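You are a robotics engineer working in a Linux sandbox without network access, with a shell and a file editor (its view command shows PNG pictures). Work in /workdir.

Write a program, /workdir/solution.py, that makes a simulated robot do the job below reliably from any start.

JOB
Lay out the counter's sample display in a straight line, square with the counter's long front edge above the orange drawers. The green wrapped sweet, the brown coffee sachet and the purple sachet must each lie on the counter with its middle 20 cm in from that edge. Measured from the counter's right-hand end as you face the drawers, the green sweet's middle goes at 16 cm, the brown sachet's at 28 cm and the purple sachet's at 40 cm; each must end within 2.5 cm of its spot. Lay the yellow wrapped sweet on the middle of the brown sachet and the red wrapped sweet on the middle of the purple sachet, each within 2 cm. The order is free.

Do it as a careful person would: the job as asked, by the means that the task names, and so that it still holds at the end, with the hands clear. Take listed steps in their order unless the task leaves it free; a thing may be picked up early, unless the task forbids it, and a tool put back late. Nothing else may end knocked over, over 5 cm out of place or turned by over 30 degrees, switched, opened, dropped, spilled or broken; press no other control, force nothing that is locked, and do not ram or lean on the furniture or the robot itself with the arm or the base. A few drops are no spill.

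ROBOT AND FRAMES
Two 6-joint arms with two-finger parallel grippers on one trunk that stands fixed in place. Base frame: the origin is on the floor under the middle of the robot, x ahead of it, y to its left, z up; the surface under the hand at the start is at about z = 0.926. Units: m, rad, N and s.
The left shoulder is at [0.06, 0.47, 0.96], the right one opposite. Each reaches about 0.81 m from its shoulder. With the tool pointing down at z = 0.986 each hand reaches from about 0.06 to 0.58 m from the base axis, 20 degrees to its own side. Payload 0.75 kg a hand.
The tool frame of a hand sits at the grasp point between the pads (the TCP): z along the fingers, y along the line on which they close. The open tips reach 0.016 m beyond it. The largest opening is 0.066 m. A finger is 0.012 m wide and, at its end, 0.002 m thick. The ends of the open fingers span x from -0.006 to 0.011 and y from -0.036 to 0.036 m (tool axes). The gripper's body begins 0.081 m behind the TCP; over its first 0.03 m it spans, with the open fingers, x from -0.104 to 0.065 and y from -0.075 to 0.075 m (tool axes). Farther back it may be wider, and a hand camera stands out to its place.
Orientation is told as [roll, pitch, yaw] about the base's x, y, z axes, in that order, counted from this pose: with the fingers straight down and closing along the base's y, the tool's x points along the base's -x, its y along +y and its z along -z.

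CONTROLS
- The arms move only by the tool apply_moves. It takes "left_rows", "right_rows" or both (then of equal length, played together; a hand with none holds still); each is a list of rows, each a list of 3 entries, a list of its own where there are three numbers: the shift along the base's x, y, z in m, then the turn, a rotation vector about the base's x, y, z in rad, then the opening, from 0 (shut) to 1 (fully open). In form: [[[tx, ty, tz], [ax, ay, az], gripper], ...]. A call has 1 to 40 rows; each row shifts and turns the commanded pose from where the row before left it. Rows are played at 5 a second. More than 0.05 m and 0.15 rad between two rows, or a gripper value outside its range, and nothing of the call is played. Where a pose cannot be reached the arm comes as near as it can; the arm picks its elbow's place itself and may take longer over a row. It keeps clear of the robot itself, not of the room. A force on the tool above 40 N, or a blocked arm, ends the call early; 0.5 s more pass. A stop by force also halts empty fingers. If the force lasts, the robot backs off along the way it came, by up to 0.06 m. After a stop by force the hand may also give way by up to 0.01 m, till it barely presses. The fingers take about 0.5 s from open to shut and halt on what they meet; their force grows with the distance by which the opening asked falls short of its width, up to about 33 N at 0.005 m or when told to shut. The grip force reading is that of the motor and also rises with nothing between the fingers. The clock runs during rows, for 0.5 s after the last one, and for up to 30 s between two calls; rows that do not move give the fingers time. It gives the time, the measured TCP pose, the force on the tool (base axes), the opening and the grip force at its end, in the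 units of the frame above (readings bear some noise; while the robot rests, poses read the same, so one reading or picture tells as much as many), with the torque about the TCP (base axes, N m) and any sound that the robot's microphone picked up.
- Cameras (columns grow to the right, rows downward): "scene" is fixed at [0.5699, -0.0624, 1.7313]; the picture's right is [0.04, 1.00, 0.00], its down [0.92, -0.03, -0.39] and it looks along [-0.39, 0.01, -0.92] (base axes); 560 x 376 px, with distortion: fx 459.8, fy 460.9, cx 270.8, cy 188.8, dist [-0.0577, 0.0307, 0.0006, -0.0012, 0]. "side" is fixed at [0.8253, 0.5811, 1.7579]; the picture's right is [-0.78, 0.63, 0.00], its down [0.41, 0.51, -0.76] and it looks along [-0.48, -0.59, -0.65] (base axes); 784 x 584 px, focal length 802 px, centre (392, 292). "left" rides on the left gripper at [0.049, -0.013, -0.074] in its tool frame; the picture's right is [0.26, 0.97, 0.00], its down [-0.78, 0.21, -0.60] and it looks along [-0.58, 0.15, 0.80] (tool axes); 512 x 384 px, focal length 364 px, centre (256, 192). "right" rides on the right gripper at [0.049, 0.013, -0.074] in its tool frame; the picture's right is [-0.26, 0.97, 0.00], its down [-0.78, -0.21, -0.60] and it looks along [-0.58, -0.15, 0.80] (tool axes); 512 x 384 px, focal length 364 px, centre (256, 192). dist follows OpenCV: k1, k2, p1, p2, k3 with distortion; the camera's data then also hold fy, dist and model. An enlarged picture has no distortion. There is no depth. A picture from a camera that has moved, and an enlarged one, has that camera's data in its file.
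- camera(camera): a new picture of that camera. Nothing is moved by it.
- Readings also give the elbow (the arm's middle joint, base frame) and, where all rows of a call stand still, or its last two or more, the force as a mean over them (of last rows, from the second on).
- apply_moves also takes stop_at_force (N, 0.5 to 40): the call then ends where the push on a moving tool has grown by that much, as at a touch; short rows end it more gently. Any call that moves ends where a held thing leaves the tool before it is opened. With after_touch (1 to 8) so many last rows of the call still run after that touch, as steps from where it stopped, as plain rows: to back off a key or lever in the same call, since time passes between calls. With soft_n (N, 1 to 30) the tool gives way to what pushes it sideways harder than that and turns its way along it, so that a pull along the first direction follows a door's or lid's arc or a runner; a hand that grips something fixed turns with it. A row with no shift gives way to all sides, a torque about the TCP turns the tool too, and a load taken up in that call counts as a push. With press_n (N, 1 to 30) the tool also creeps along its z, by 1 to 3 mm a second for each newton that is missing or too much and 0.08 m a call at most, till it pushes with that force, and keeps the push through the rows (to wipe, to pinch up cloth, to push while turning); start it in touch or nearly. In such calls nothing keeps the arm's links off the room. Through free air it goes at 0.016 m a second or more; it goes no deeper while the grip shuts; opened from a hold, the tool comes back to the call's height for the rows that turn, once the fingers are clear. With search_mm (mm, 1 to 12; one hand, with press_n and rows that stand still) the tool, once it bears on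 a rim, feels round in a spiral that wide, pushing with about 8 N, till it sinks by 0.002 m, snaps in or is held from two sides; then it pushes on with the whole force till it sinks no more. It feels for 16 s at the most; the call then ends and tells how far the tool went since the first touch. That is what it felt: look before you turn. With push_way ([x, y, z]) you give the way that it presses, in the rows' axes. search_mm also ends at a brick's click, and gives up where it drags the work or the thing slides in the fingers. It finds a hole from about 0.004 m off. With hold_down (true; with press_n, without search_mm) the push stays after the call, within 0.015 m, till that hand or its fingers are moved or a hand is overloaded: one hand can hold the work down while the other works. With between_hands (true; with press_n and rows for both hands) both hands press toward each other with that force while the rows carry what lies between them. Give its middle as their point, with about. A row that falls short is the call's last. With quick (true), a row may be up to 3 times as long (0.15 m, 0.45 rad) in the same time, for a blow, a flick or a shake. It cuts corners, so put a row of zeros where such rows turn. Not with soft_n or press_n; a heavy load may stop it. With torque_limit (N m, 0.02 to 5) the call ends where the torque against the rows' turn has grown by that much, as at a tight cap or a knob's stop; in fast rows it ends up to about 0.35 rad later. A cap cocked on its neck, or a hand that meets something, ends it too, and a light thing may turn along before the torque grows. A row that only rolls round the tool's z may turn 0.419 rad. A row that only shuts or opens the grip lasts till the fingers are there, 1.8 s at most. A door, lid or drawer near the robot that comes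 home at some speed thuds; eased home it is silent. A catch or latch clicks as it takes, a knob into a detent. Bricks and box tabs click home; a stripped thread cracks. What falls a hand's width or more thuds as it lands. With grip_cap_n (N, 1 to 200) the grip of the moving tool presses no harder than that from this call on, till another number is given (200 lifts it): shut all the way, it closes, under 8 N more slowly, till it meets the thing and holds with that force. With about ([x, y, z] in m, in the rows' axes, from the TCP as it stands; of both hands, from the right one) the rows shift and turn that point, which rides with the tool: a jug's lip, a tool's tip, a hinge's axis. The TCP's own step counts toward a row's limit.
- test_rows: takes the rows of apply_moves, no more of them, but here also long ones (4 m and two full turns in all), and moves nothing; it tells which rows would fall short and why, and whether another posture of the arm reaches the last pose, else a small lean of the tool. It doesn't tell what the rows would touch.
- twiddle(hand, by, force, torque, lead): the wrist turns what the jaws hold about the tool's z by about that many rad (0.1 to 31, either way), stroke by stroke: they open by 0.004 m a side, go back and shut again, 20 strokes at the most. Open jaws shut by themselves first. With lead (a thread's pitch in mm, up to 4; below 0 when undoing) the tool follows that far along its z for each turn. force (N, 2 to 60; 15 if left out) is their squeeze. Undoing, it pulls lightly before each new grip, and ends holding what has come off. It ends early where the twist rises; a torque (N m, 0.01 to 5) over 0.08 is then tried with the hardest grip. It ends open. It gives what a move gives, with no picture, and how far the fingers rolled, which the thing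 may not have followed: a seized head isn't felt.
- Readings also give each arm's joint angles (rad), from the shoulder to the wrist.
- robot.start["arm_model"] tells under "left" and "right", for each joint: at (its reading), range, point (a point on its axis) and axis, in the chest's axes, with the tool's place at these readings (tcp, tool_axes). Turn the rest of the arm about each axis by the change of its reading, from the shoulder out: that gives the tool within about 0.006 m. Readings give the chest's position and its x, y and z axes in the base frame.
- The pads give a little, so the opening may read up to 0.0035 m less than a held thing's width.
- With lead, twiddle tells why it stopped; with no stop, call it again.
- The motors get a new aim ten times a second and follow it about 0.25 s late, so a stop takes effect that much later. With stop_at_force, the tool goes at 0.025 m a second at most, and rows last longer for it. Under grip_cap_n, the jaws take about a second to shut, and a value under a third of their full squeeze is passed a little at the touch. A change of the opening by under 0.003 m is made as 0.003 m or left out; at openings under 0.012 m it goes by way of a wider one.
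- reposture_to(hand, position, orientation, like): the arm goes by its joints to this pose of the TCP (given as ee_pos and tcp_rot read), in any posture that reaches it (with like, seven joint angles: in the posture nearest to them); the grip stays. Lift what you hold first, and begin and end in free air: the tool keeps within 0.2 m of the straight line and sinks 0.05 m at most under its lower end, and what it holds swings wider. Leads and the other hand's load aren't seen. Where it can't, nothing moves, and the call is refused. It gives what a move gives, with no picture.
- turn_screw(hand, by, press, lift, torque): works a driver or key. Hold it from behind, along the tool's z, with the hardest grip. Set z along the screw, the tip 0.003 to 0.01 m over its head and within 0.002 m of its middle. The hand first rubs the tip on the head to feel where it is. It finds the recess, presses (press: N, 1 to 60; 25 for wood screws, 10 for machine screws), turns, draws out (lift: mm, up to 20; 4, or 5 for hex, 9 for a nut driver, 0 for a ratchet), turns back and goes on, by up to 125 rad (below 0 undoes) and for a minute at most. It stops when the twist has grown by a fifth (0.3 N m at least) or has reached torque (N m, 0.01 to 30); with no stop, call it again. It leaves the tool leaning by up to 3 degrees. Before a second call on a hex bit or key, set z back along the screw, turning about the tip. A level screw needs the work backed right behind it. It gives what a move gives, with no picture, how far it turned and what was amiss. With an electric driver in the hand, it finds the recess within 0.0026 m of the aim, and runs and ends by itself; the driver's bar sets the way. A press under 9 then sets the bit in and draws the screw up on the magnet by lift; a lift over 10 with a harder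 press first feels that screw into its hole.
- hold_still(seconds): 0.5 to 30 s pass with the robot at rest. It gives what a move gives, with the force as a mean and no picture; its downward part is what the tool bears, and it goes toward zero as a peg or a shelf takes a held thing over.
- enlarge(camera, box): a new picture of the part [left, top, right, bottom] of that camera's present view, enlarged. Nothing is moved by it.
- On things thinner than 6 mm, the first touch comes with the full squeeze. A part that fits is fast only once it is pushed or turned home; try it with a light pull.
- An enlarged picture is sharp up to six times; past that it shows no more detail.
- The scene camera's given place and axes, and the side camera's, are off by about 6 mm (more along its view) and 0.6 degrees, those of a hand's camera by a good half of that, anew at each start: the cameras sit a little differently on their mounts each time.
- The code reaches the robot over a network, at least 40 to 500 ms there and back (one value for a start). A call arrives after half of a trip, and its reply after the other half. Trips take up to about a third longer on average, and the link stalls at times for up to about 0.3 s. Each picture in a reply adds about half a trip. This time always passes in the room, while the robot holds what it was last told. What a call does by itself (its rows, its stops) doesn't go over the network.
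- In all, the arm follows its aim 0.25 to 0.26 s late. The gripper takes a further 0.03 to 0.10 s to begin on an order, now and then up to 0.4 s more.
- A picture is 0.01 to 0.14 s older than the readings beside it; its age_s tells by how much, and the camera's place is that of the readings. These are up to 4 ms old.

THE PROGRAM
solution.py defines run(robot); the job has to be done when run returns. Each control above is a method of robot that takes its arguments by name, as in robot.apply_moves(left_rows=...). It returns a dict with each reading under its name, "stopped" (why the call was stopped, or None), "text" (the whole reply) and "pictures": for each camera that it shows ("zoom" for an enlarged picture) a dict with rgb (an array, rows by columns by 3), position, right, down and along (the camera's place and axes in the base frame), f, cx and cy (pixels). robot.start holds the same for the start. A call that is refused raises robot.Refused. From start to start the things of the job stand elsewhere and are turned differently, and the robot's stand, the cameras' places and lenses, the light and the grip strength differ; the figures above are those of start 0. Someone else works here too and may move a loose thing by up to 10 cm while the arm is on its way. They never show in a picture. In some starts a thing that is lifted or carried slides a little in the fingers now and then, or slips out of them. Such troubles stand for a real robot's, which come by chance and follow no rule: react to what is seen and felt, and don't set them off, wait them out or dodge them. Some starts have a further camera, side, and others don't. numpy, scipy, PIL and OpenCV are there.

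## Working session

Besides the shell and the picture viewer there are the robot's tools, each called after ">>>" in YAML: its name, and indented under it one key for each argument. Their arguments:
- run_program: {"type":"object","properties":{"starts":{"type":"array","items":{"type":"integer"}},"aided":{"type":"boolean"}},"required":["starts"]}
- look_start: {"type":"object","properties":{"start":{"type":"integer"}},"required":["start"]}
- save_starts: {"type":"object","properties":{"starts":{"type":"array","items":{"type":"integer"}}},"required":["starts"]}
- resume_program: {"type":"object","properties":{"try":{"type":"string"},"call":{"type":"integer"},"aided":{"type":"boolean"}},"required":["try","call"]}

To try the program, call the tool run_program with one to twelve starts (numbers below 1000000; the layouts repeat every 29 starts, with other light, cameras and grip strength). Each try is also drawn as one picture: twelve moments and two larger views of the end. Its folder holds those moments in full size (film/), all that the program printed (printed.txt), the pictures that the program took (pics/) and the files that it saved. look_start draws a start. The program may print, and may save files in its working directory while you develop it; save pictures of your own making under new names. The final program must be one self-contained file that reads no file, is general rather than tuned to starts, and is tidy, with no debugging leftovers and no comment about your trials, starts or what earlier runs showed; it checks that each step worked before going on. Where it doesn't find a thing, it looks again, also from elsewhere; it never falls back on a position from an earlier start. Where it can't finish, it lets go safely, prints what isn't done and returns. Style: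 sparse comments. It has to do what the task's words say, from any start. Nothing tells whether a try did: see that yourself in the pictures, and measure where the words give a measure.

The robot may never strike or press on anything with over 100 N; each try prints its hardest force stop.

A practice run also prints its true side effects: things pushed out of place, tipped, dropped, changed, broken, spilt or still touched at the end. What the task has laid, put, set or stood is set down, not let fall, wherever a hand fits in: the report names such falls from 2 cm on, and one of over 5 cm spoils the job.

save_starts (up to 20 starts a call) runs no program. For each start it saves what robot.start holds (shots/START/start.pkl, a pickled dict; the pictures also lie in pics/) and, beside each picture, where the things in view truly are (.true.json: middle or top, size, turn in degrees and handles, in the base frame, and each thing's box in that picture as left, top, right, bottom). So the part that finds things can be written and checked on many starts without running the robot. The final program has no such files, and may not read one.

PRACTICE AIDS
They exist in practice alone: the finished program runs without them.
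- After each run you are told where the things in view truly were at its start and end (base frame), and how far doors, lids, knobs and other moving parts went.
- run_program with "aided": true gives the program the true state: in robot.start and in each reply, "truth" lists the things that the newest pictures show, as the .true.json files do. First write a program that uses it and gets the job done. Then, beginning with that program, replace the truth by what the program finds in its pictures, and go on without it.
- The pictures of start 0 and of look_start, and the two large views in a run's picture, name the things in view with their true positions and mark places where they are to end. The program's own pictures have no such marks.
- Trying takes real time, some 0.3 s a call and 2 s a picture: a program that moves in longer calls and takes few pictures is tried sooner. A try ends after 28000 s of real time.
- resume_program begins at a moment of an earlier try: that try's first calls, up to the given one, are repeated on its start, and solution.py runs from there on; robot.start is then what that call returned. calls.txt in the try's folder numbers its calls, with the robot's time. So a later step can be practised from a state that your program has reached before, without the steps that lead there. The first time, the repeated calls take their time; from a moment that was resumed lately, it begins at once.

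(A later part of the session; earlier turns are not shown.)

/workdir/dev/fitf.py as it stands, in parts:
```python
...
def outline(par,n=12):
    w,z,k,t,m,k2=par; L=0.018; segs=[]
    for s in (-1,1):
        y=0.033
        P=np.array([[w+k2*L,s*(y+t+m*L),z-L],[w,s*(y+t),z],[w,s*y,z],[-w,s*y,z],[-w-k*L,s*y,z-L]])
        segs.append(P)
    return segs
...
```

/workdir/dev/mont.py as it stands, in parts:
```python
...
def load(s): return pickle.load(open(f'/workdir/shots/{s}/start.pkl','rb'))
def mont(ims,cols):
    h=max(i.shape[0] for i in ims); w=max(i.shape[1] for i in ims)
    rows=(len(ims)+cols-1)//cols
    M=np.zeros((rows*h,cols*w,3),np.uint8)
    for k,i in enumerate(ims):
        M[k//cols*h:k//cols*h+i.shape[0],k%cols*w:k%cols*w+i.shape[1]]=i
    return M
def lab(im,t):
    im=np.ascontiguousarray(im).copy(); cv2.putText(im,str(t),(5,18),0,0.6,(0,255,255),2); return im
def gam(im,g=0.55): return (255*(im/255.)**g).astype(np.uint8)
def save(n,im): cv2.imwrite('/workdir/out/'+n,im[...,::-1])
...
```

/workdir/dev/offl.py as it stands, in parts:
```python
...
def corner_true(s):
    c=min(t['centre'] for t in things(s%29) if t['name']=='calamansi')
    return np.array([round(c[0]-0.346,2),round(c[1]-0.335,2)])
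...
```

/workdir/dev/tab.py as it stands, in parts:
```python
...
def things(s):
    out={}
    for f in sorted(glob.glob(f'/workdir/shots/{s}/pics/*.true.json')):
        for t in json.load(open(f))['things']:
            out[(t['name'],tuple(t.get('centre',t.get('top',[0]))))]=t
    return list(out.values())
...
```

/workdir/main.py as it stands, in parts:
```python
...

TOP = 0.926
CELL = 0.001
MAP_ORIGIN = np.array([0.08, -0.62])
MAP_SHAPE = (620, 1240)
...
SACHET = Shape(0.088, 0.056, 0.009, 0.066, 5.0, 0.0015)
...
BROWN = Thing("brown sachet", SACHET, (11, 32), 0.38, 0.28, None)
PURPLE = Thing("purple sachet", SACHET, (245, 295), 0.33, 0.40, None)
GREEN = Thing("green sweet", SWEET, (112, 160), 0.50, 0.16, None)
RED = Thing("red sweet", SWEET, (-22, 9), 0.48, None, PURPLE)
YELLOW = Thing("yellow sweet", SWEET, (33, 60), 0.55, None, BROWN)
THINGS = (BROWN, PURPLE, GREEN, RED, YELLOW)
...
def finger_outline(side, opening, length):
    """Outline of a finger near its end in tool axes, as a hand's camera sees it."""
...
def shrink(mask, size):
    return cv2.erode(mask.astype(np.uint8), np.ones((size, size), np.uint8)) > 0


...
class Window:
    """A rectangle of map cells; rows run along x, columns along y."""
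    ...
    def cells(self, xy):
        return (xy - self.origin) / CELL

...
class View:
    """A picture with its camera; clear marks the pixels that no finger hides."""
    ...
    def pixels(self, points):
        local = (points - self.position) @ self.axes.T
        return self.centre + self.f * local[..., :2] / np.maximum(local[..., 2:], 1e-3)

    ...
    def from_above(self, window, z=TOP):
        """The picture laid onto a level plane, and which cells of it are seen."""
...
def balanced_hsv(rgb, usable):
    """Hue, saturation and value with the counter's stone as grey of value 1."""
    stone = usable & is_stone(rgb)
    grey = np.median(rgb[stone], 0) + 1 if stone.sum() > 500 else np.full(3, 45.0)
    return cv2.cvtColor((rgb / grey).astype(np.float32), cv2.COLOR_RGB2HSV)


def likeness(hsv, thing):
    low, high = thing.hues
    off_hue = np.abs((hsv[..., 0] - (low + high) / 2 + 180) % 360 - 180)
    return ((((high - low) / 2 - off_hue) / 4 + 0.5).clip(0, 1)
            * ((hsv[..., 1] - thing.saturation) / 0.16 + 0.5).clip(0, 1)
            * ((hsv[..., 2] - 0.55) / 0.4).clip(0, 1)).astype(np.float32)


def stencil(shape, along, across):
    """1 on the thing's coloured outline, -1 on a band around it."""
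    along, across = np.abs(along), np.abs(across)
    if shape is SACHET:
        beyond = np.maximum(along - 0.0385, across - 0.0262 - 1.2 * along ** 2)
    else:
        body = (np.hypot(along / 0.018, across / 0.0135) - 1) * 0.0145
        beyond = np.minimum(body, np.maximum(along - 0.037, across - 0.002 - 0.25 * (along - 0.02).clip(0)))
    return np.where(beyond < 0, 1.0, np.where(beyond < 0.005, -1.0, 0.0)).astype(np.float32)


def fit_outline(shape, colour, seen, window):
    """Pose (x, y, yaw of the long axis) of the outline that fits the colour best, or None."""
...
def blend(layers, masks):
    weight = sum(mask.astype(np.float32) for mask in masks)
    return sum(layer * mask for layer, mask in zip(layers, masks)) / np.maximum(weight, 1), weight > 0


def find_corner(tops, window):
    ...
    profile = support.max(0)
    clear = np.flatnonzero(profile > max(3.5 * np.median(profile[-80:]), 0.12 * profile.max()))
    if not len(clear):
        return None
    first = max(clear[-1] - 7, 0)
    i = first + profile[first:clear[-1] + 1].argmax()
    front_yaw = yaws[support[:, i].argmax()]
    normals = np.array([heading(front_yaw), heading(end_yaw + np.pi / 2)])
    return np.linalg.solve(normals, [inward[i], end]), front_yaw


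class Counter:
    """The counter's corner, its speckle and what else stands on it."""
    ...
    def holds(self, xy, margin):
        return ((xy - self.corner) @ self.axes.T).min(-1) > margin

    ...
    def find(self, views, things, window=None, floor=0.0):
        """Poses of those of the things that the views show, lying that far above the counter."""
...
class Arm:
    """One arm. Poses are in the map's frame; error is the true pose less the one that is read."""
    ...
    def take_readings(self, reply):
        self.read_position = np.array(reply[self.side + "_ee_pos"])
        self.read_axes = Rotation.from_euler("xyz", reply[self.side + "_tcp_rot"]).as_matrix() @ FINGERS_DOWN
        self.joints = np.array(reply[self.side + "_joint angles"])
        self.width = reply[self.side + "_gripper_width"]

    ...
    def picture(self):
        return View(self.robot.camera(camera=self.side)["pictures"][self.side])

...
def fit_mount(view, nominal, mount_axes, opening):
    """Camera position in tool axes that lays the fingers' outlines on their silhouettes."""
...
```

```bash
cd /workdir && cat dev/offl.py dev/mont.py dev/tab.py; ls runs out
```

```text
import sys,time,pickle; sys.path.insert(0,'/workdir'); sys.path.insert(0,'/workdir/dev')
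from main import *
import main
from tab import things
np.set_printoptions(precision=1,suppress=True,linewidth=200)
def corner_true(s):
    c=min(t['centre'] for t in things(s%29) if t['name']=='calamansi')
    return np.array([round(c[0]-0.346,2),round(c[1]-0.335,2)])
if __name__=='__main__':
 for run,ss in (('006',[0, 3, 5, 6, 8, 9, 10, 11, 12, 13, 14, 21]),('005',[1,2,7,4])):
  for s in ss:
    L=pickle.load(open(f'runs/{run}_start{s}/log.pkl','rb')); t=time.time()
    V=[View(o['pictures']['zoom']) for n,k,o in L if n=='enlarge']
    C=Counter(V); t1=time.time(); P=C.find(V,THINGS); t2=time.time()
    T=np.array([t['centre'][:2] for t in things(s) if 'sachet' in t['name'] or 'polv' in t['name']])-corner_true(s)
    E=[]
    for th,p in P.items():
        l=(p[:2]-C.corner)@C.axes.T; e=l-T[np.linalg.norm(T-l,axis=1).argmin()]; E.append(f"{th.name[:1]} {e[0]*1000:.0f},{e[1]*1000:.0f},{np.degrees(p[2]-C.yaw):.0f}")
    print(s,(C.corner-corner_true(s))*1000,'%.1f'%np.degrees(C.yaw),' | '.join(E),'t %.1f %.1f'%(t1-t,t2-t1))
import pickle,sys,numpy as np,cv2
def load(s): return pickle.load(open(f'/workdir/shots/{s}/start.pkl','rb'))
def mont(ims,cols):
    h=max(i.shape[0] for i in ims); w=max(i.shape[1] for i in ims)
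    rows=(len(ims)+cols-1)//cols
    M=np.zeros((rows*h,cols*w,3),np.uint8)
    for k,i in enumerate(ims):
        M[k//cols*h:k//cols*h+i.shape[0],k%cols*w:k%cols*w+i.shape[1]]=i
    return M
def lab(im,t):
    im=np.ascontiguousarray(im).copy(); cv2.putText(im,str(t),(5,18),0,0.6,(0,255,255),2); return im
def gam(im,g=0.55): return (255*(im/255.)**g).astype(np.uint8)
def save(n,im): cv2.imwrite('/workdir/out/'+n,im[...,::-1])
if __name__=='__main__':
    for a in range(0,36,12):
        save(f'scene{a}.png',mont([lab(gam(load(s)['pictures']['scene']['rgb']),s) for s in range(a,a+12)],3))
    for s in range(40):
        d=load(s); p=d['pictures']
        print(s,list(p),p['scene']['position'],p['scene']['along'],p['scene']['f'],p['scene']['rgb'].shape,d['left_ee_pos'],d['right_ee_pos'],p['left']['f'],p['left'].get('dist'), p.get('side',{}).get('position'))
import json,glob
def things(s):
    out={}
    for f in sorted(glob.glob(f'/workdir/shots/{s}/pics/*.true.json')):
        for t in json.load(open(f))['things']:
            out[(t['name'],tuple(t.get('centre',t.get('top',[0]))))]=t
    return list(out.values())
if __name__=='__main__':
  for s in range(40):
    T=things(s)
    print(s,' | '.join(f"{t['name'][:4]} {t['centre'][0]:.3f} {t['centre'][1]:.3f} {t['yaw']:.0f}" for t in T if 'sachet' in t['name'] or 'polv' in t['name'] or 'dish' in t['name']), {t['foot_top_z'][0] for t in T if 'sachet' in t['name']})
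  print({t['name'] for s in range(40) for t in things(s)})
  print({(t['name'],tuple(t.get('size',[]))) for s in range(40) for t in things(s)})
out:
a.png
b.png
h1.png
h7.png
left0.png
right0.png
scene0.png
scene12.png
scene24.png

runs:
003_start3
004_start0
005_start1
005_start2
005_start4
005_start7
006_start0
006_start10
006_start11
006_start12
006_start13
006_start14
006_start21
006_start3
006_start5
006_start6
006_start8
006_start9
```

```bash
cd /workdir && sed -n 345,595p main.py
```

```text
    def spot(self, from_front, from_end):
        return np.r_[self.corner + np.array([from_front, from_end]) @ self.axes, self.yaw]

    def note_clutter(self, poses):
        for thing, pose in poses.items():
            self.clutter &= np.linalg.norm(self.window.xy - pose[:2], axis=2) > thing.shape.length / 2 + 0.015
        self.clutter = grow(self.clutter, 21)

    def cluttered(self, points):
        i, j = self.window.cells(points[..., :2]).clip(0, np.array(MAP_SHAPE) - 1).astype(int).T
        return self.clutter[i, j]

    def find(self, views, things, window=None, floor=0.0):
        """Poses of those of the things that the views show, lying that far above the counter."""
        window = window or self.window
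        tops = [view.from_above(window, TOP + floor + 0.006) for view in views]
        near = self.holds(window.xy, -0.025)
        surface = self.holds(window.xy, 0.0)
        colours = [balanced_hsv(rgb, seen & surface) for rgb, seen in tops]
        poses = {}
        for thing in things:
            colour, seen = blend([likeness(hsv, thing) for hsv in colours], [seen for _, seen in tops])
            pose = fit_outline(thing.shape, colour * near, seen, window)
            if pose is not None and self.holds(pose[:2], 0.0):
                poses[thing] = pose
        return poses


# The arms

class Arm:
    """One arm. Poses are in the map's frame; error is the true pose less the one that is read."""

    def __init__(self, robot, side):
        self.robot, self.side = robot, side
        self.outward = 1 if side == "left" else -1
        start = robot.start
        model = start["arm_model"][side]
        chest, chest_axes = np.array(start["chest position"]), np.array(start["chest axes"])
        self.zero = np.array(model["at"])
        self.pivots = chest + np.array(model["point"]) @ chest_axes
        self.hinges = np.array(model["axis"]) @ chest_axes
        self.tcp = chest + np.array(model["tcp"]) @ chest_axes
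        self.tool = (np.array(model["tool_axes"]) @ chest_axes).T
        self.shoulder, elbow, wrist = self.pivots[[1, 3, 5]]
        self.reach = np.linalg.norm(elbow - self.shoulder) + np.linalg.norm(wrist - elbow)
        self.tool_length = np.linalg.norm(self.tcp - wrist)
        self.take_readings(start)
        view = View(start["pictures"][side])
        self.nominal_mount = (view.position - self.read_position) @ self.read_axes
        self.mount = self.nominal_mount
        self.mount_axes = view.axes @ self.read_axes
        self.error = np.zeros(6)
        self.placed = False
        self.play = np.zeros(7)
        self.slack = np.zeros(7)
        self.opening = FULL_OPENING
        self.load = None

    def take_readings(self, reply):
        self.read_position = np.array(reply[self.side + "_ee_pos"])
        self.read_axes = Rotation.from_euler("xyz", reply[self.side + "_tcp_rot"]).as_matrix() @ FINGERS_DOWN
        self.joints = np.array(reply[self.side + "_joint angles"])
        self.width = reply[self.side + "_gripper_width"]

    @property
    def position(self):
        return self.read_position + self.error[:3]

    @property
    def axes(self):
        return turn(self.error[3:]) @ self.read_axes

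    @property
    def tip_height(self):
        return self.position[2] + (TIP_CORNERS @ self.axes[2]).min() - TOP

    def forward(self, joints):
        rotation, shift, lines = np.eye(3), np.zeros(3), []
        steps = turn(self.hinges * (joints - self.zero)[:, None])
        for pivot, hinge, step in zip(self.pivots, self.hinges, steps):
            lines.append((rotation @ pivot + shift, rotation @ hinge))
            rotation, shift = rotation @ step, shift + rotation @ (pivot - step @ pivot)
        position = rotation @ self.tcp + shift
        pivots, hinges = np.array(lines).swapaxes(0, 1)
        return position, rotation @ self.tool, np.c_[np.cross(hinges, position - pivots), hinges].T

    def inverse(self, position, axes, joints):
        for _ in range(30):
            now, now_axes, jacobian = self.forward(joints)
            miss = np.r_[position - now, turn_between(now_axes, axes)]
            if np.abs(miss).max() < 2e-5:
                return joints
            joints = joints + (jacobian.T @ np.linalg.solve(jacobian @ jacobian.T + 1e-5 * np.eye(6), miss)).clip(-0.2, 0.2)
        raise Setback(f"a pose is beyond the {self.side} arm's reach")

    def stretch(self, position, axes):
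        """How near a pose comes to the arm's full reach, as a share of it."""
        wrist = position - self.error[:3] - self.tool_length * turn(-self.error[3:]) @ axes[:, 2]
        return np.linalg.norm(wrist - self.shoulder) / self.reach

    def play_rows(self, rows, **options):
        grip = float(self.opening / FULL_OPENING)
        for first in range(0, len(rows), 40):
            part = [[list(map(float, shift)), list(map(float, rotvec)), grip] for shift, rotvec in rows[first:first + 40]]
            reply = self.robot.apply_moves(**{self.side + "_rows": part}, **options)
            self.take_readings(reply)
            if reply["stopped"]:
                self.slack = np.zeros(7)
                raise Setback(reply["stopped"])

    def follow(self, path):
        """Goes through these joint angles, each aimed ahead by its joint's play."""
        rows, joints, slack = [], self.joints, self.slack
        last = self.forward(joints + slack)
        for aim in path:
            slack = (slack + 8 * (aim - joints)).clip(-self.play, self.play)
            joints, pose = aim, self.forward(aim + slack)
            shift, rotvec = pose[0] - last[0], turn_between(last[1], pose[1])
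            parts = int(max(np.linalg.norm(shift) / 0.048, np.linalg.norm(rotvec) / 0.145)) + 1
            rows += [(shift / parts, rotvec / parts)] * parts
            last = pose
        self.play_rows(rows + [(np.zeros(3), np.zeros(3))])
        self.slack = (slack + joints - self.joints).clip(-self.play, self.play)

    def move(self, position, axes=None, step=0.03):
        """Goes in a straight line; the turn about the vertical never passes through the back."""
        shift = position - self.position
        start, start_axes, _ = self.forward(self.joints)
        now = self.axes
        axes = now if axes is None else axes
        yaw = np.arctan2(-axes[0, 1], axes[1, 1]) - np.arctan2(-now[0, 1], now[1, 1])
        tilt = turn_between(now, turn(-yaw * UP) @ axes)
        count = int(max(np.linalg.norm(shift) / step, (abs(yaw) + np.linalg.norm(tilt)) / (4 * step))) + 1
        skew = turn(self.error[3:])
        path = [self.joints]
        for share in np.arange(1, count + 1) / count:
            rotation = skew.T @ turn(share * yaw * UP) @ turn(share * tilt) @ skew
            path.append(self.inverse(start + share * shift, rotation @ start_axes, path[-1]))
        self.follow(path[1:])

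    def settle(self, position, axes, tolerance, step=0.01):
        for _ in range(5):
            miss = position - self.position
            if np.abs(miss).max() < tolerance and np.linalg.norm(turn_between(self.axes, axes)) < 0.025:
                return
            self.move(position, axes, step)

    def lower(self, position, axes):
        """Comes down in shrinking steps, until it is there or something bears the hand."""
        stalls = 0
        for _ in range(9):
            gap = self.position[2] - position[2]
            if gap < 0.001 or stalls == 2:
                break
            self.move(position + UP * (0.35 * gap if gap > 0.006 else 0.0), axes, 0.006)
            stalls = stalls + 1 if self.position[2] - position[2] > 0.85 * gap else 0
        return self.position[2] - position[2]

    def rise(self, tip_height, step=0.012):
        for _ in range(3):
            if self.tip_height < tip_height - 0.004:
                self.move(self.position + UP * (tip_height - self.tip_height), step=step)

    def set_grip(self, opening, rows, **options):
        self.opening = opening
        self.play_rows([(np.zeros(3), np.zeros(3))] * rows, **options)

    def rest(self):
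        position = np.array([0.24, 0.56 * self.outward, TOP + 0.19])
        if np.linalg.norm(self.position - position) > 0.05:
            self.rise(0.07)
            self.opening = FULL_OPENING
            self.move(position, tool_axes(0.0), 0.04)

    def feel_play(self):
        """Measures how far each joint trails its aim, from the motion lost in a reversal."""
        swing = 0.1 * np.linalg.norm(self.hinges, axis=1)
        self.follow([self.joints + swing * share for share in (0.25, 0.5)])
        before = self.joints
        self.follow([before - swing * share for share in (0.25, 0.5, 0.75, 1.0)])
        self.play = ((swing - (before - self.joints)) / 2).clip(0.0, 0.03)
        self.slack = -self.play

    def picture(self):
        return View(self.robot.camera(camera=self.side)["pictures"][self.side])

    def calibrate_mount(self):
        """Finds the camera's true place on the hand from the open fingertips against the floor."""
        for yaw in (2.2, 1.7):
            self.move(np.array([0.10, 0.76 * self.outward, TOP + 0.21]), tool_axes(yaw * self.outward), 0.04)
            mount, contrast = fit_mount(self.picture(), self.nominal_mount, self.mount_axes, self.width)
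            if contrast > 0.25:
                self.mount = mount
                return

    def look(self, counter):
        """Takes a picture and corrects the pose by it; tells also whether the map was recognised."""
        view = self.picture()
        axes = view.axes.T @ self.mount_axes
        position = view.position - axes @ self.nominal_mount
        view.position, view.axes = self.mount, self.mount_axes
        for side in (-1, 1):
            outline = finger_outline(side, self.width, 0.06)
            corners = view.pixels(np.r_[outline, outline * [1, 2, 1] * [[1], [0], [0], [0], [1]] + [[0], [1], [1], [1], [0]] * outline])
            cv2.fillConvexPoly(view.clear, cv2.convexHull(corners.astype(np.int32)), 0)
        view.clear = shrink(view.clear, 7).astype(np.float32)

        def place(error):
            true_axes = turn(error[3:]) @ axes
            view.position, view.axes = position + error[:3] + true_axes @ self.mount, self.mount_axes @ true_axes.T
            return view

        error = register(place, counter, self.error, self.placed)
        if error is not None:
            self.error, self.placed = error, True
        return place(self.error), error is not None


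def fit_mount(view, nominal, mount_axes, opening):
    """Camera position in tool axes that lays the fingers' outlines on their silhouettes."""
    view.position, view.axes = nominal, mount_axes
    points, normals = [], []
    for side in (-1, 1):
        outline = finger_outline(side, opening, 0.018)
        for k, count in enumerate((16, 3, 12, 16)):
            points.append(outline[k] + (np.arange(count)[:, None] + 0.5) / count * (outline[k + 1] - outline[k]))
            du, dv = np.diff(view.pixels(outline[k:k + 2]), axis=0)[0]
            normals.append(np.tile(side * np.array([-dv, du]) / np.hypot(du, dv), (count, 1)))
    points, normals = np.concatenate(points), np.concatenate(normals)
    brightness = view.rgb.max(2) / np.percentile(view.rgb.max(2), 75)
    shift, contrast = np.zeros(3), 0.0
    for span, count, sigma in ((0.012, 25, 2.5), (0.0015, 13, 1.0)):
        image = blur(brightness, sigma)
        shifts = shift + np.array(list(itertools.product(np.linspace(-span, span, count), repeat=3)))
        pixels = view.pixels(points - shifts[:, None])
        scores = (sample(image, (pixels + 1.5 * sigma * normals)[..., ::-1])
                  - sample(image, (pixels - 1.5 * sigma * normals)[..., ::-1])).mean(1)
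        shift, contrast = shifts[scores.argmax()], scores.max()
    return nominal + shift, contrast


def register(place, counter, prior, trusted):
    """The pose error with which a hand camera's speckle fits the map, or None."""
    spread = np.repeat([0.004, 0.02] if trusted else [0.012, 0.06], 3)
    attempts = [(0.0, 16)] * trusted + [(yaw, 55) for yaw in (0.0, 0.07, -0.07)]
    for yaw, reach in attempts:
        error = prior + [0, 0, 0, 0, 0, yaw]
        view = place(error)
        window = Window(view.ground(view.centre * [1, 0.9]), 0.17)
        for stage, (half, reach) in enumerate(((20, reach), (16, 8), (14, 4))):
```

View /workdir/start0/pics/000_scene.png

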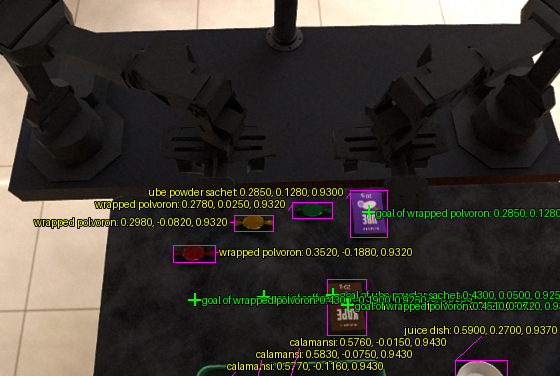

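View /workdir/start0/pics/000_side.png

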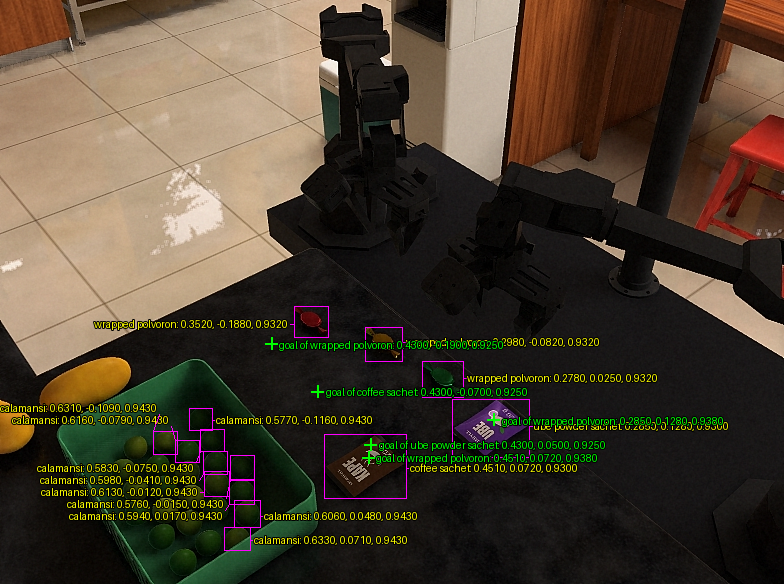

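```bash
cd /workdir && cat > dev/d1.py <<'E'
import sys; sys.path.insert(0,'/workdir/dev')
from offl import *
from mont import *
ims=[]
for run,s in (('006',0),('006',3),('006',5),('006',8),('005',1),('005',2)):
    L=pickle.load(open(f'runs/{run}_start{s}/log.pkl','rb'))
    V=[View(o['pictures']['zoom']) for n,k,o in L if n=='enlarge']
    C=Counter(V)
    T=[t for t in things(s) if 'sachet' in t['name']]
    for th,t in zip((BROWN,PURPLE),T):
        p=np.array(t['centre'][:2])-corner_true(s); p=C.corner+p@C.axes
        W=Window(p,0.07)
        tops=[v.from_above(W,TOP+0.006) for v in V]
        full=[v.from_above(C.window,TOP+0.006) for v in V]
        cols=[balanced_hsv(rgb,seen&C.holds(C.window.xy,0)) for rgb,seen in full]
        col,seen=blend([likeness(h,th) for h in cols],[s_ for _,s_ in full])
        i,j=W.low; n,m=W.xy.shape[:2]
        rgb,_=blend([r.transpose(2,0,1) for r,_ in tops],[s_ for _,s_ in tops])
        ims.append(cv2.resize(gam(rgb.transpose(1,2,0).clip(0,255)),None,fx=1.5,fy=1.5))
        ims.append(cv2.resize(np.dstack([(col[i:i+n,j:j+m]*255).astype(np.uint8)]*3),None,fx=1.5,fy=1.5))
        print(s,th.name,fit_outline(SACHET,col,seen,C.window),p)
save('a.png',mont(ims,8))
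E
python3 dev/d1.py
```

```text
0 brown sachet None [0.5 0.1]
0 purple sachet [0.3 0.1 1.5] [0.3 0.1]
3 brown sachet [ 0.2  0.6 -1.6] [0.4 0.1]
3 purple sachet None [0.3 0.2]
5 brown sachet None [0.3 0.1]
5 purple sachet None [0.3 0.2]
8 brown sachet None [0.4 0.3]
8 purple sachet None [0.4 0.4]
1 brown sachet None [0.4 0.1]
1 purple sachet None [0.3 0.2]
2 brown sachet None [0.3 0.1]
2 purple sachet None [0.4 0.2]
```

View /workdir/out/a.png

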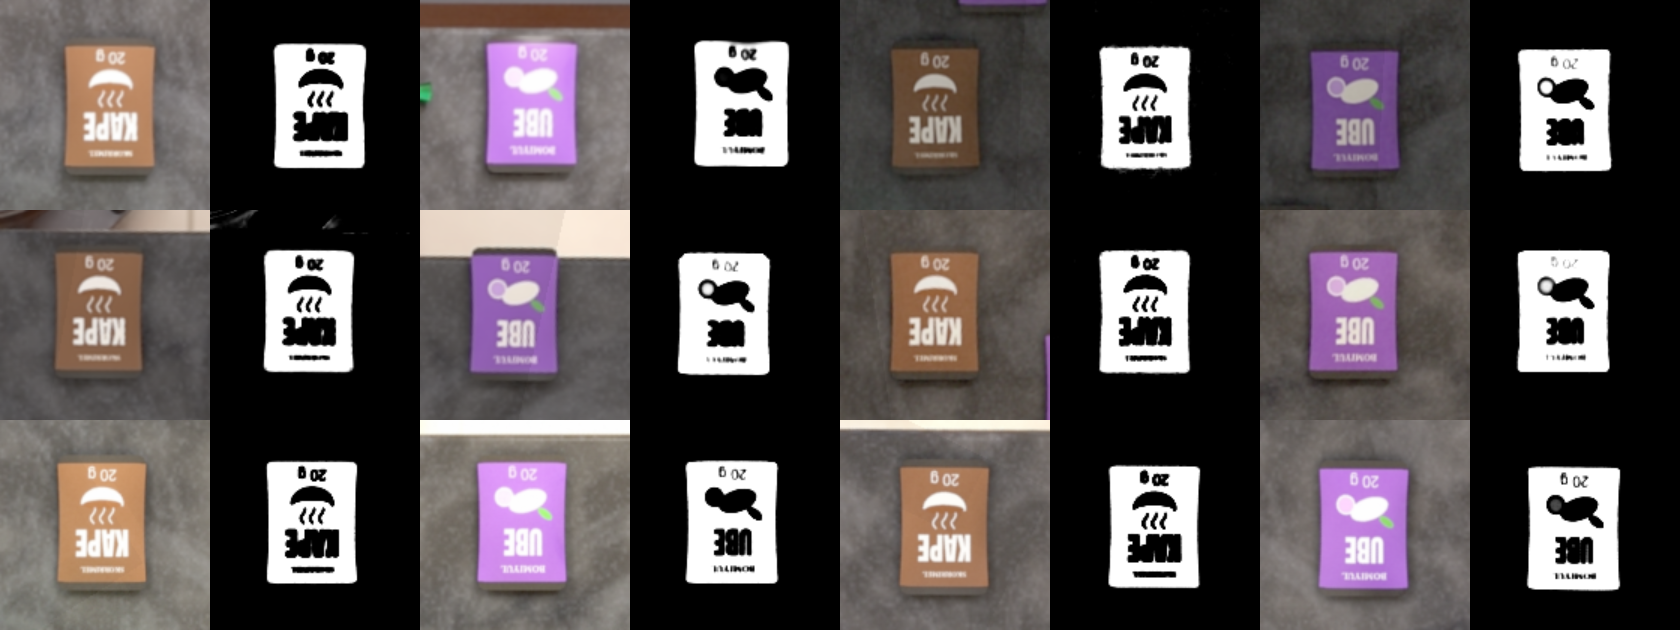

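```bash
cd /workdir && python3 - <<'E'
s=open('main.py').read()
s=s.replace("beyond = np.maximum(along - 0.0385, across - 0.0262 - 1.2 * along ** 2)","beyond = np.maximum(along - 0.0402, across - 0.0286 - 0.9 * along ** 2)")
open('main.py','w').write(s)
E
python3 dev/offl.py
```

```text
0 [ 0.7 -2. ] -0.1 b 0,2,0 | p -1,3,0 | g -3,3,89 | r -3,-2,89 | y -4,-0,88 t 1.6 1.7
3 [5.5 9.1] 0.7 b 1,-7,-1 | p 3,-8,-1 | g 3,-7,88 | r 1,-6,89 | y 2,-6,-91 t 1.7 1.7
5 [ -2.1 -12. ] -0.2 b -4,-5,0 | p -2,-8,0 | g -4,-4,89 | r -4,-4,89 | y -4,-4,88 t 1.6 1.7
6 [ 5.2 17. ] 0.2 b -1,-1,-0 | p -1,-1,-0 | g -2,-1,89 | r -2,-2,89 | y -2,-1,89 t 1.7 1.8
8 [-2.8 10. ] 0.0 b -3,-8,-0 | p -3,-9,-0 | g -3,-7,90 | r -4,-5,90 | y -4,-6,89 t 1.7 1.8
9 [3. 0.] -0.0 b -1,-2,-0 | p -2,-2,0 | g -2,-3,89 | r -1,-5,90 | y -2,-4,89 t 1.7 1.7
10 [6.1 2. ] 0.4 b -3,-4,-0 | p -2,-4,-0 | g -3,-6,-90 | r -3,-6,90 | y -4,-6,-90 t 1.7 1.7
11 [14.5 -6.7] 0.6 b -2,-1,-1 | p -1,-0,0 | g -3,-4,89 | r -1,-7,89 | y -2,-5,89 t 1.7 1.7
12 [16.2 -7. ] 0.2 b -3,0,-0 | p -2,-0,-0 | g -2,-3,90 | r -1,-5,90 | y -3,-4,88 t 1.8 1.7
13 [ 5.2 16. ] 0.2 b -2,-3,-0 | p -3,-3,-0 | g -2,-5,90 | r -2,-6,90 | y -3,-6,89 t 1.7 1.8
14 [-1.5  8. ] -0.3 b -2,-5,0 | p -3,-6,0 | g -3,-6,89 | r -3,-7,90 | y -3,-6,88 t 1.8 1.7
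21 [19.  18.7] 0.1 b -4,-8,-0 | p -3,-7,-0 | g -4,-7,90 | r -3,-6,90 | y -4,-7,89 t 1.7 1.8
1 [11.  7.] -0.0 b -2,-2,-0 | p -2,-2,0 | g -2,-3,89 | r -3,-4,90 | y -2,-5,90 t 3.0 2.4
2 [-6.5  7. ] -0.3 b 0,-2,0 | p 1,-2,0 | g 0,-2,89 | r 1,-4,90 | y 1,-3,90 t 2.7 2.4
7 [7.5 7. ] -0.3 b -2,-1,0 | p -1,1,0 | g -2,-0,89 | r -3,-3,89 | y -2,-2,90 t 2.6 2.4
4 [20.7  4.1] 0.4 b -0,-5,-0 | p -1,-5,-0 | g 0,-6,90 | r -1,-6,-90 | y 0,-6,-90 t 2.8 2.5
```

```bash
cd /workdir && cat > dev/d2.py <<'E'
import sys; sys.path.insert(0,'/workdir/dev')
from offl import *
from mont import *
ims=[]
for run,s in (('006',0),('006',3),('006',5),('006',8),('006',21),('006',14),('005',1),('005',4)):
    L=pickle.load(open(f'runs/{run}_start{s}/log.pkl','rb'))
    V=[View(o['pictures']['zoom']) for n,k,o in L if n=='enlarge']
    C=Counter(V); P=C.find(V,THINGS)
    T=np.array([t['centre'][:2] for t in things(s) if 'sachet' in t['name'] or 'polv' in t['name']])
    A=np.array([P[t][:2] for t in (BROWN,PURPLE,GREEN,YELLOW,RED)])
    M,_=cv2.estimateAffinePartial2D(T*1000,A*1000,method=cv2.LMEDS)
    sc=np.hypot(M[0,0],M[0,1])
    c=M@np.r_[corner_true(s)*1000,1]/1000
    print(s,'scale %.3f rot %.2f'%(sc,np.degrees(np.arctan2(M[1,0],M[0,0]))),(C.corner-c)*1000, np.abs(T*1000@M[:,:2].T+M[:,2]-A*1000).max())
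    tops=[v.from_above(C.window) for v in V]
    rgb,_=blend([r.transpose(2,0,1) for r,_ in tops],[s_ for _,s_ in tops])
    im=gam(rgb.transpose(1,2,0).clip(0,255)).copy()
    i,j=C.window.cells(c); i0,j0=int(i)-25,int(j)-25
    crop=cv2.resize(im[i0:i0+90,j0:j0+90],None,fx=4,fy=4,interpolation=cv2.INTER_CUBIC)
    for p,col in ((c,(0,255,0)),(C.corner,(255,0,0))):
        a,b=(C.window.cells(p)-[i0,j0]+0.5)*4
        cv2.line(crop,(int(b),int(a)),(int(b),200),col,1);cv2.line(crop,(int(b),int(a)),(200,int(a)),col,1)
    ims.append(lab(crop,s))
save('a.png',mont(ims,4))
E
python3 dev/d2.py
```

```text
0 scale 1.016 rot -0.52 [6.4 3.6] 0.9300595527770952
3 scale 0.996 rot 0.60 [-1.6  5. ] 0.8251381368734769
5 scale 0.989 rot -0.38 [3.8 1.6] 0.6567216330037979
8 scale 0.993 rot -0.06 [3.3 4.3] 0.2804575526814084
21 scale 0.997 rot 0.12 [3.7 6.2] 0.5159223172547058
14 scale 1.003 rot -0.32 [3.9 7.1] 1.1139953267151554
1 scale 1.004 rot 0.01 [2.9 4.5] 0.41989354596012163
4 scale 1.003 rot 0.51 [0.  6.3] 0.5917586426647077
```

View /workdir/out/a.png

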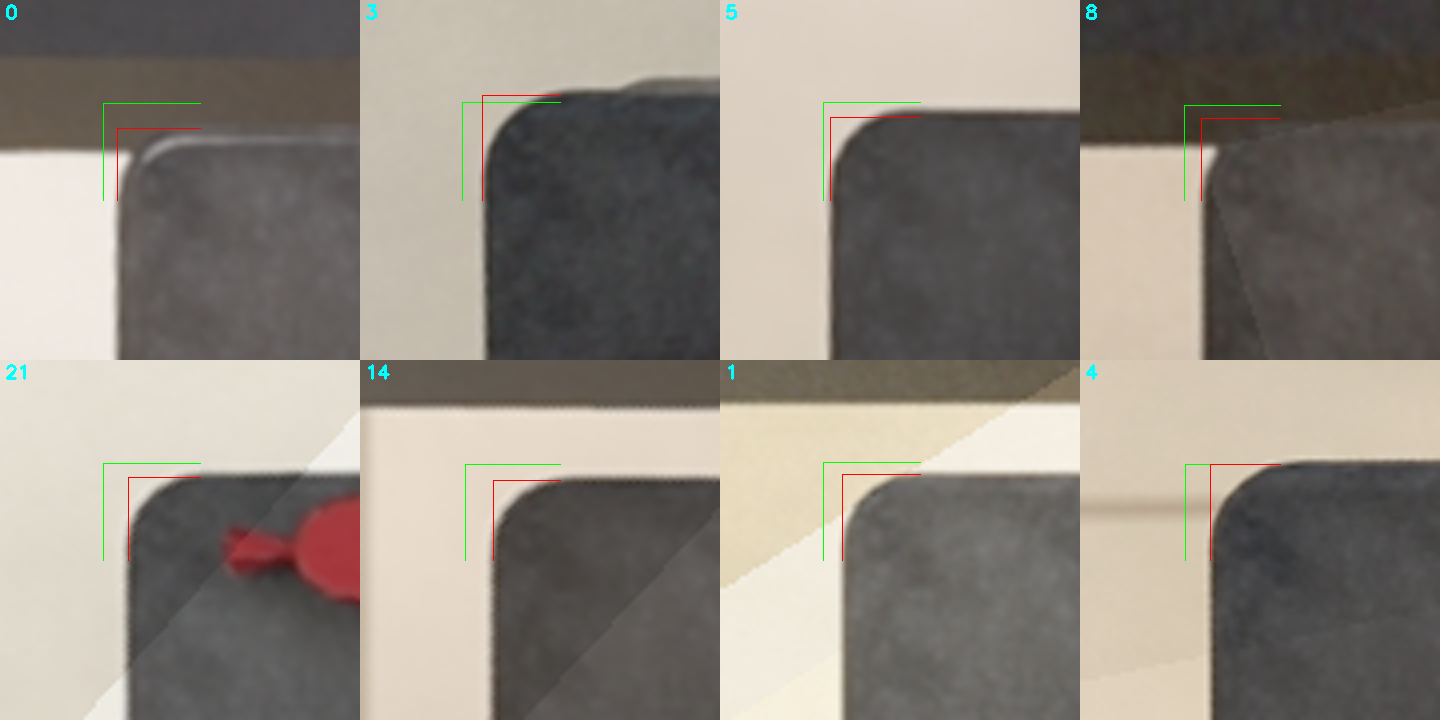

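```bash
cd /workdir && python3 - <<'E'
s=open('main.py').read()
s=s.replace("return np.linalg.solve(normals, [inward[i], end]), front_yaw","return np.linalg.solve(normals, [inward[i] - EDGE_ROUNDING, end - EDGE_ROUNDING]), front_yaw")
s=s.replace("TOP = 0.926\n","TOP = 0.926\nEDGE_ROUNDING = 0.003\n")
old=s[s.index("            outline = finger_outline(side, self.width, 0.06)\n"):s.index("        view.clear = shrink(view.clear, 7)")]
new='''            outline = finger_outline(side, self.width, 0.06)
            corners = view.pixels(np.r_[outline, outline[[0, -1]] + [0, 0.03 * side, 0]])
            cv2.fillConvexPoly(view.clear, cv2.convexHull(corners.astype(np.int32)), 0)
'''
s=s.replace(old,new)
open('main.py','w').write(s)
E
cat > dev/d3.py <<'E'
import sys; sys.path.insert(0,'/workdir/dev')
from offl import *
from mont import *
class Fake:
    def __init__(s,start): s.start=start; s.pic=None
    def camera(s,camera): return s.pic
ims=[]
for s in [0, 3, 5, 6, 8, 9, 10, 11, 12, 13, 14, 21]:
    L=pickle.load(open(f'runs/006_start{s}/log.pkl','rb'))
    if s==0: print([(n,list(o['pictures'])) for n,k,o in L])
    R=Fake(load(s)); last=None
    for n,k,o in L:
        if n=='apply_moves': last=o
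        if n=='camera' and k['camera'] in('left','right'):
            A=Arm(R,k['camera']); A.take_readings(last); R.pic=o; t=time.time()
            v=A.picture(); m,c=fit_mount(v,A.nominal_mount,A.mount_axes,A.width)
            print(s,k['camera'],(m-A.nominal_mount)*1000,'%.2f'%c,'t %.2f'%(time.time()-t))
            v.position=m; im=v.rgb.astype(np.uint8).copy()
            for side in (-1,1):
                cv2.polylines(im,[(v.pixels(finger_outline(side,A.width,0.06))*16).astype(np.int32)],False,(0,255,0),1,cv2.LINE_AA,4)
            ims.append(lab(im[120:],s))
save('a.png',mont(ims[:12],3))
E
python3 dev/d3.py
```

```text
[('start', ['scene', 'right', 'left', 'side']), ('apply_moves', []), ('apply_moves', []), ('camera', ['right']), ('apply_moves', []), ('apply_moves', []), ('camera', ['left']), ('camera', ['scene']), ('enlarge', ['zoom']), ('enlarge', ['zoom']), ('enlarge', ['zoom']), ('enlarge', ['zoom'])]
0 right [ 2.7  2.  -2.3] 0.55 t 0.27
0 left [ 2.5 -2.5 -0.5] 0.61 t 0.18
3 right [-0.5  5.3 -0.8] 0.51 t 0.19
3 left [ 1.3  0.  -1.8] 0.56 t 0.19
5 right [ 1.3  0.5 -3.3] 0.49 t 0.19
5 left [ 1.3 -1.7 -0.3] 0.55 t 0.18
6 right [ 1.  -3.2  1.8] 0.52 t 0.18
6 left [-1.  -1.3  0.8] 0.55 t 0.18
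8 right [-1.5  1.5 -2. ] 0.55 t 0.18
8 left [-4.3  1.5  3.8] 0.49 t 0.18
9 right [ 0.3  1.5 -5.5] 0.46 t 0.18
9 left [ 1.8 -4.3  2. ] 0.55 t 0.23
10 right [ 1.3  1.5 -4.3] 0.56 t 0.19
10 left [0.3 0.5 4.3] 0.58 t 0.18
11 right [-4.3  1.7 -3.8] 0.47 t 0.20
11 left [-1.  -1.7  2. ] 0.55 t 0.18
12 right [ 4.  3. -2.] 0.51 t 0.18
12 left [ 3.  -0.3 -3.5] 0.57 t 0.18
13 right [-0.3 -2.  -4.5] 0.50 t 0.18
13 left [-0.5  0.5  7. ] 0.56 t 0.18
14 right [-2.3  1.   1. ] 0.54 t 0.18
14 left [-6.   1.   3.3] 0.46 t 0.18
21 right [-3.  -2.5  6. ] 0.47 t 0.22
21 left [-3.2  3.8  3.8] 0.54 t 0.18
```

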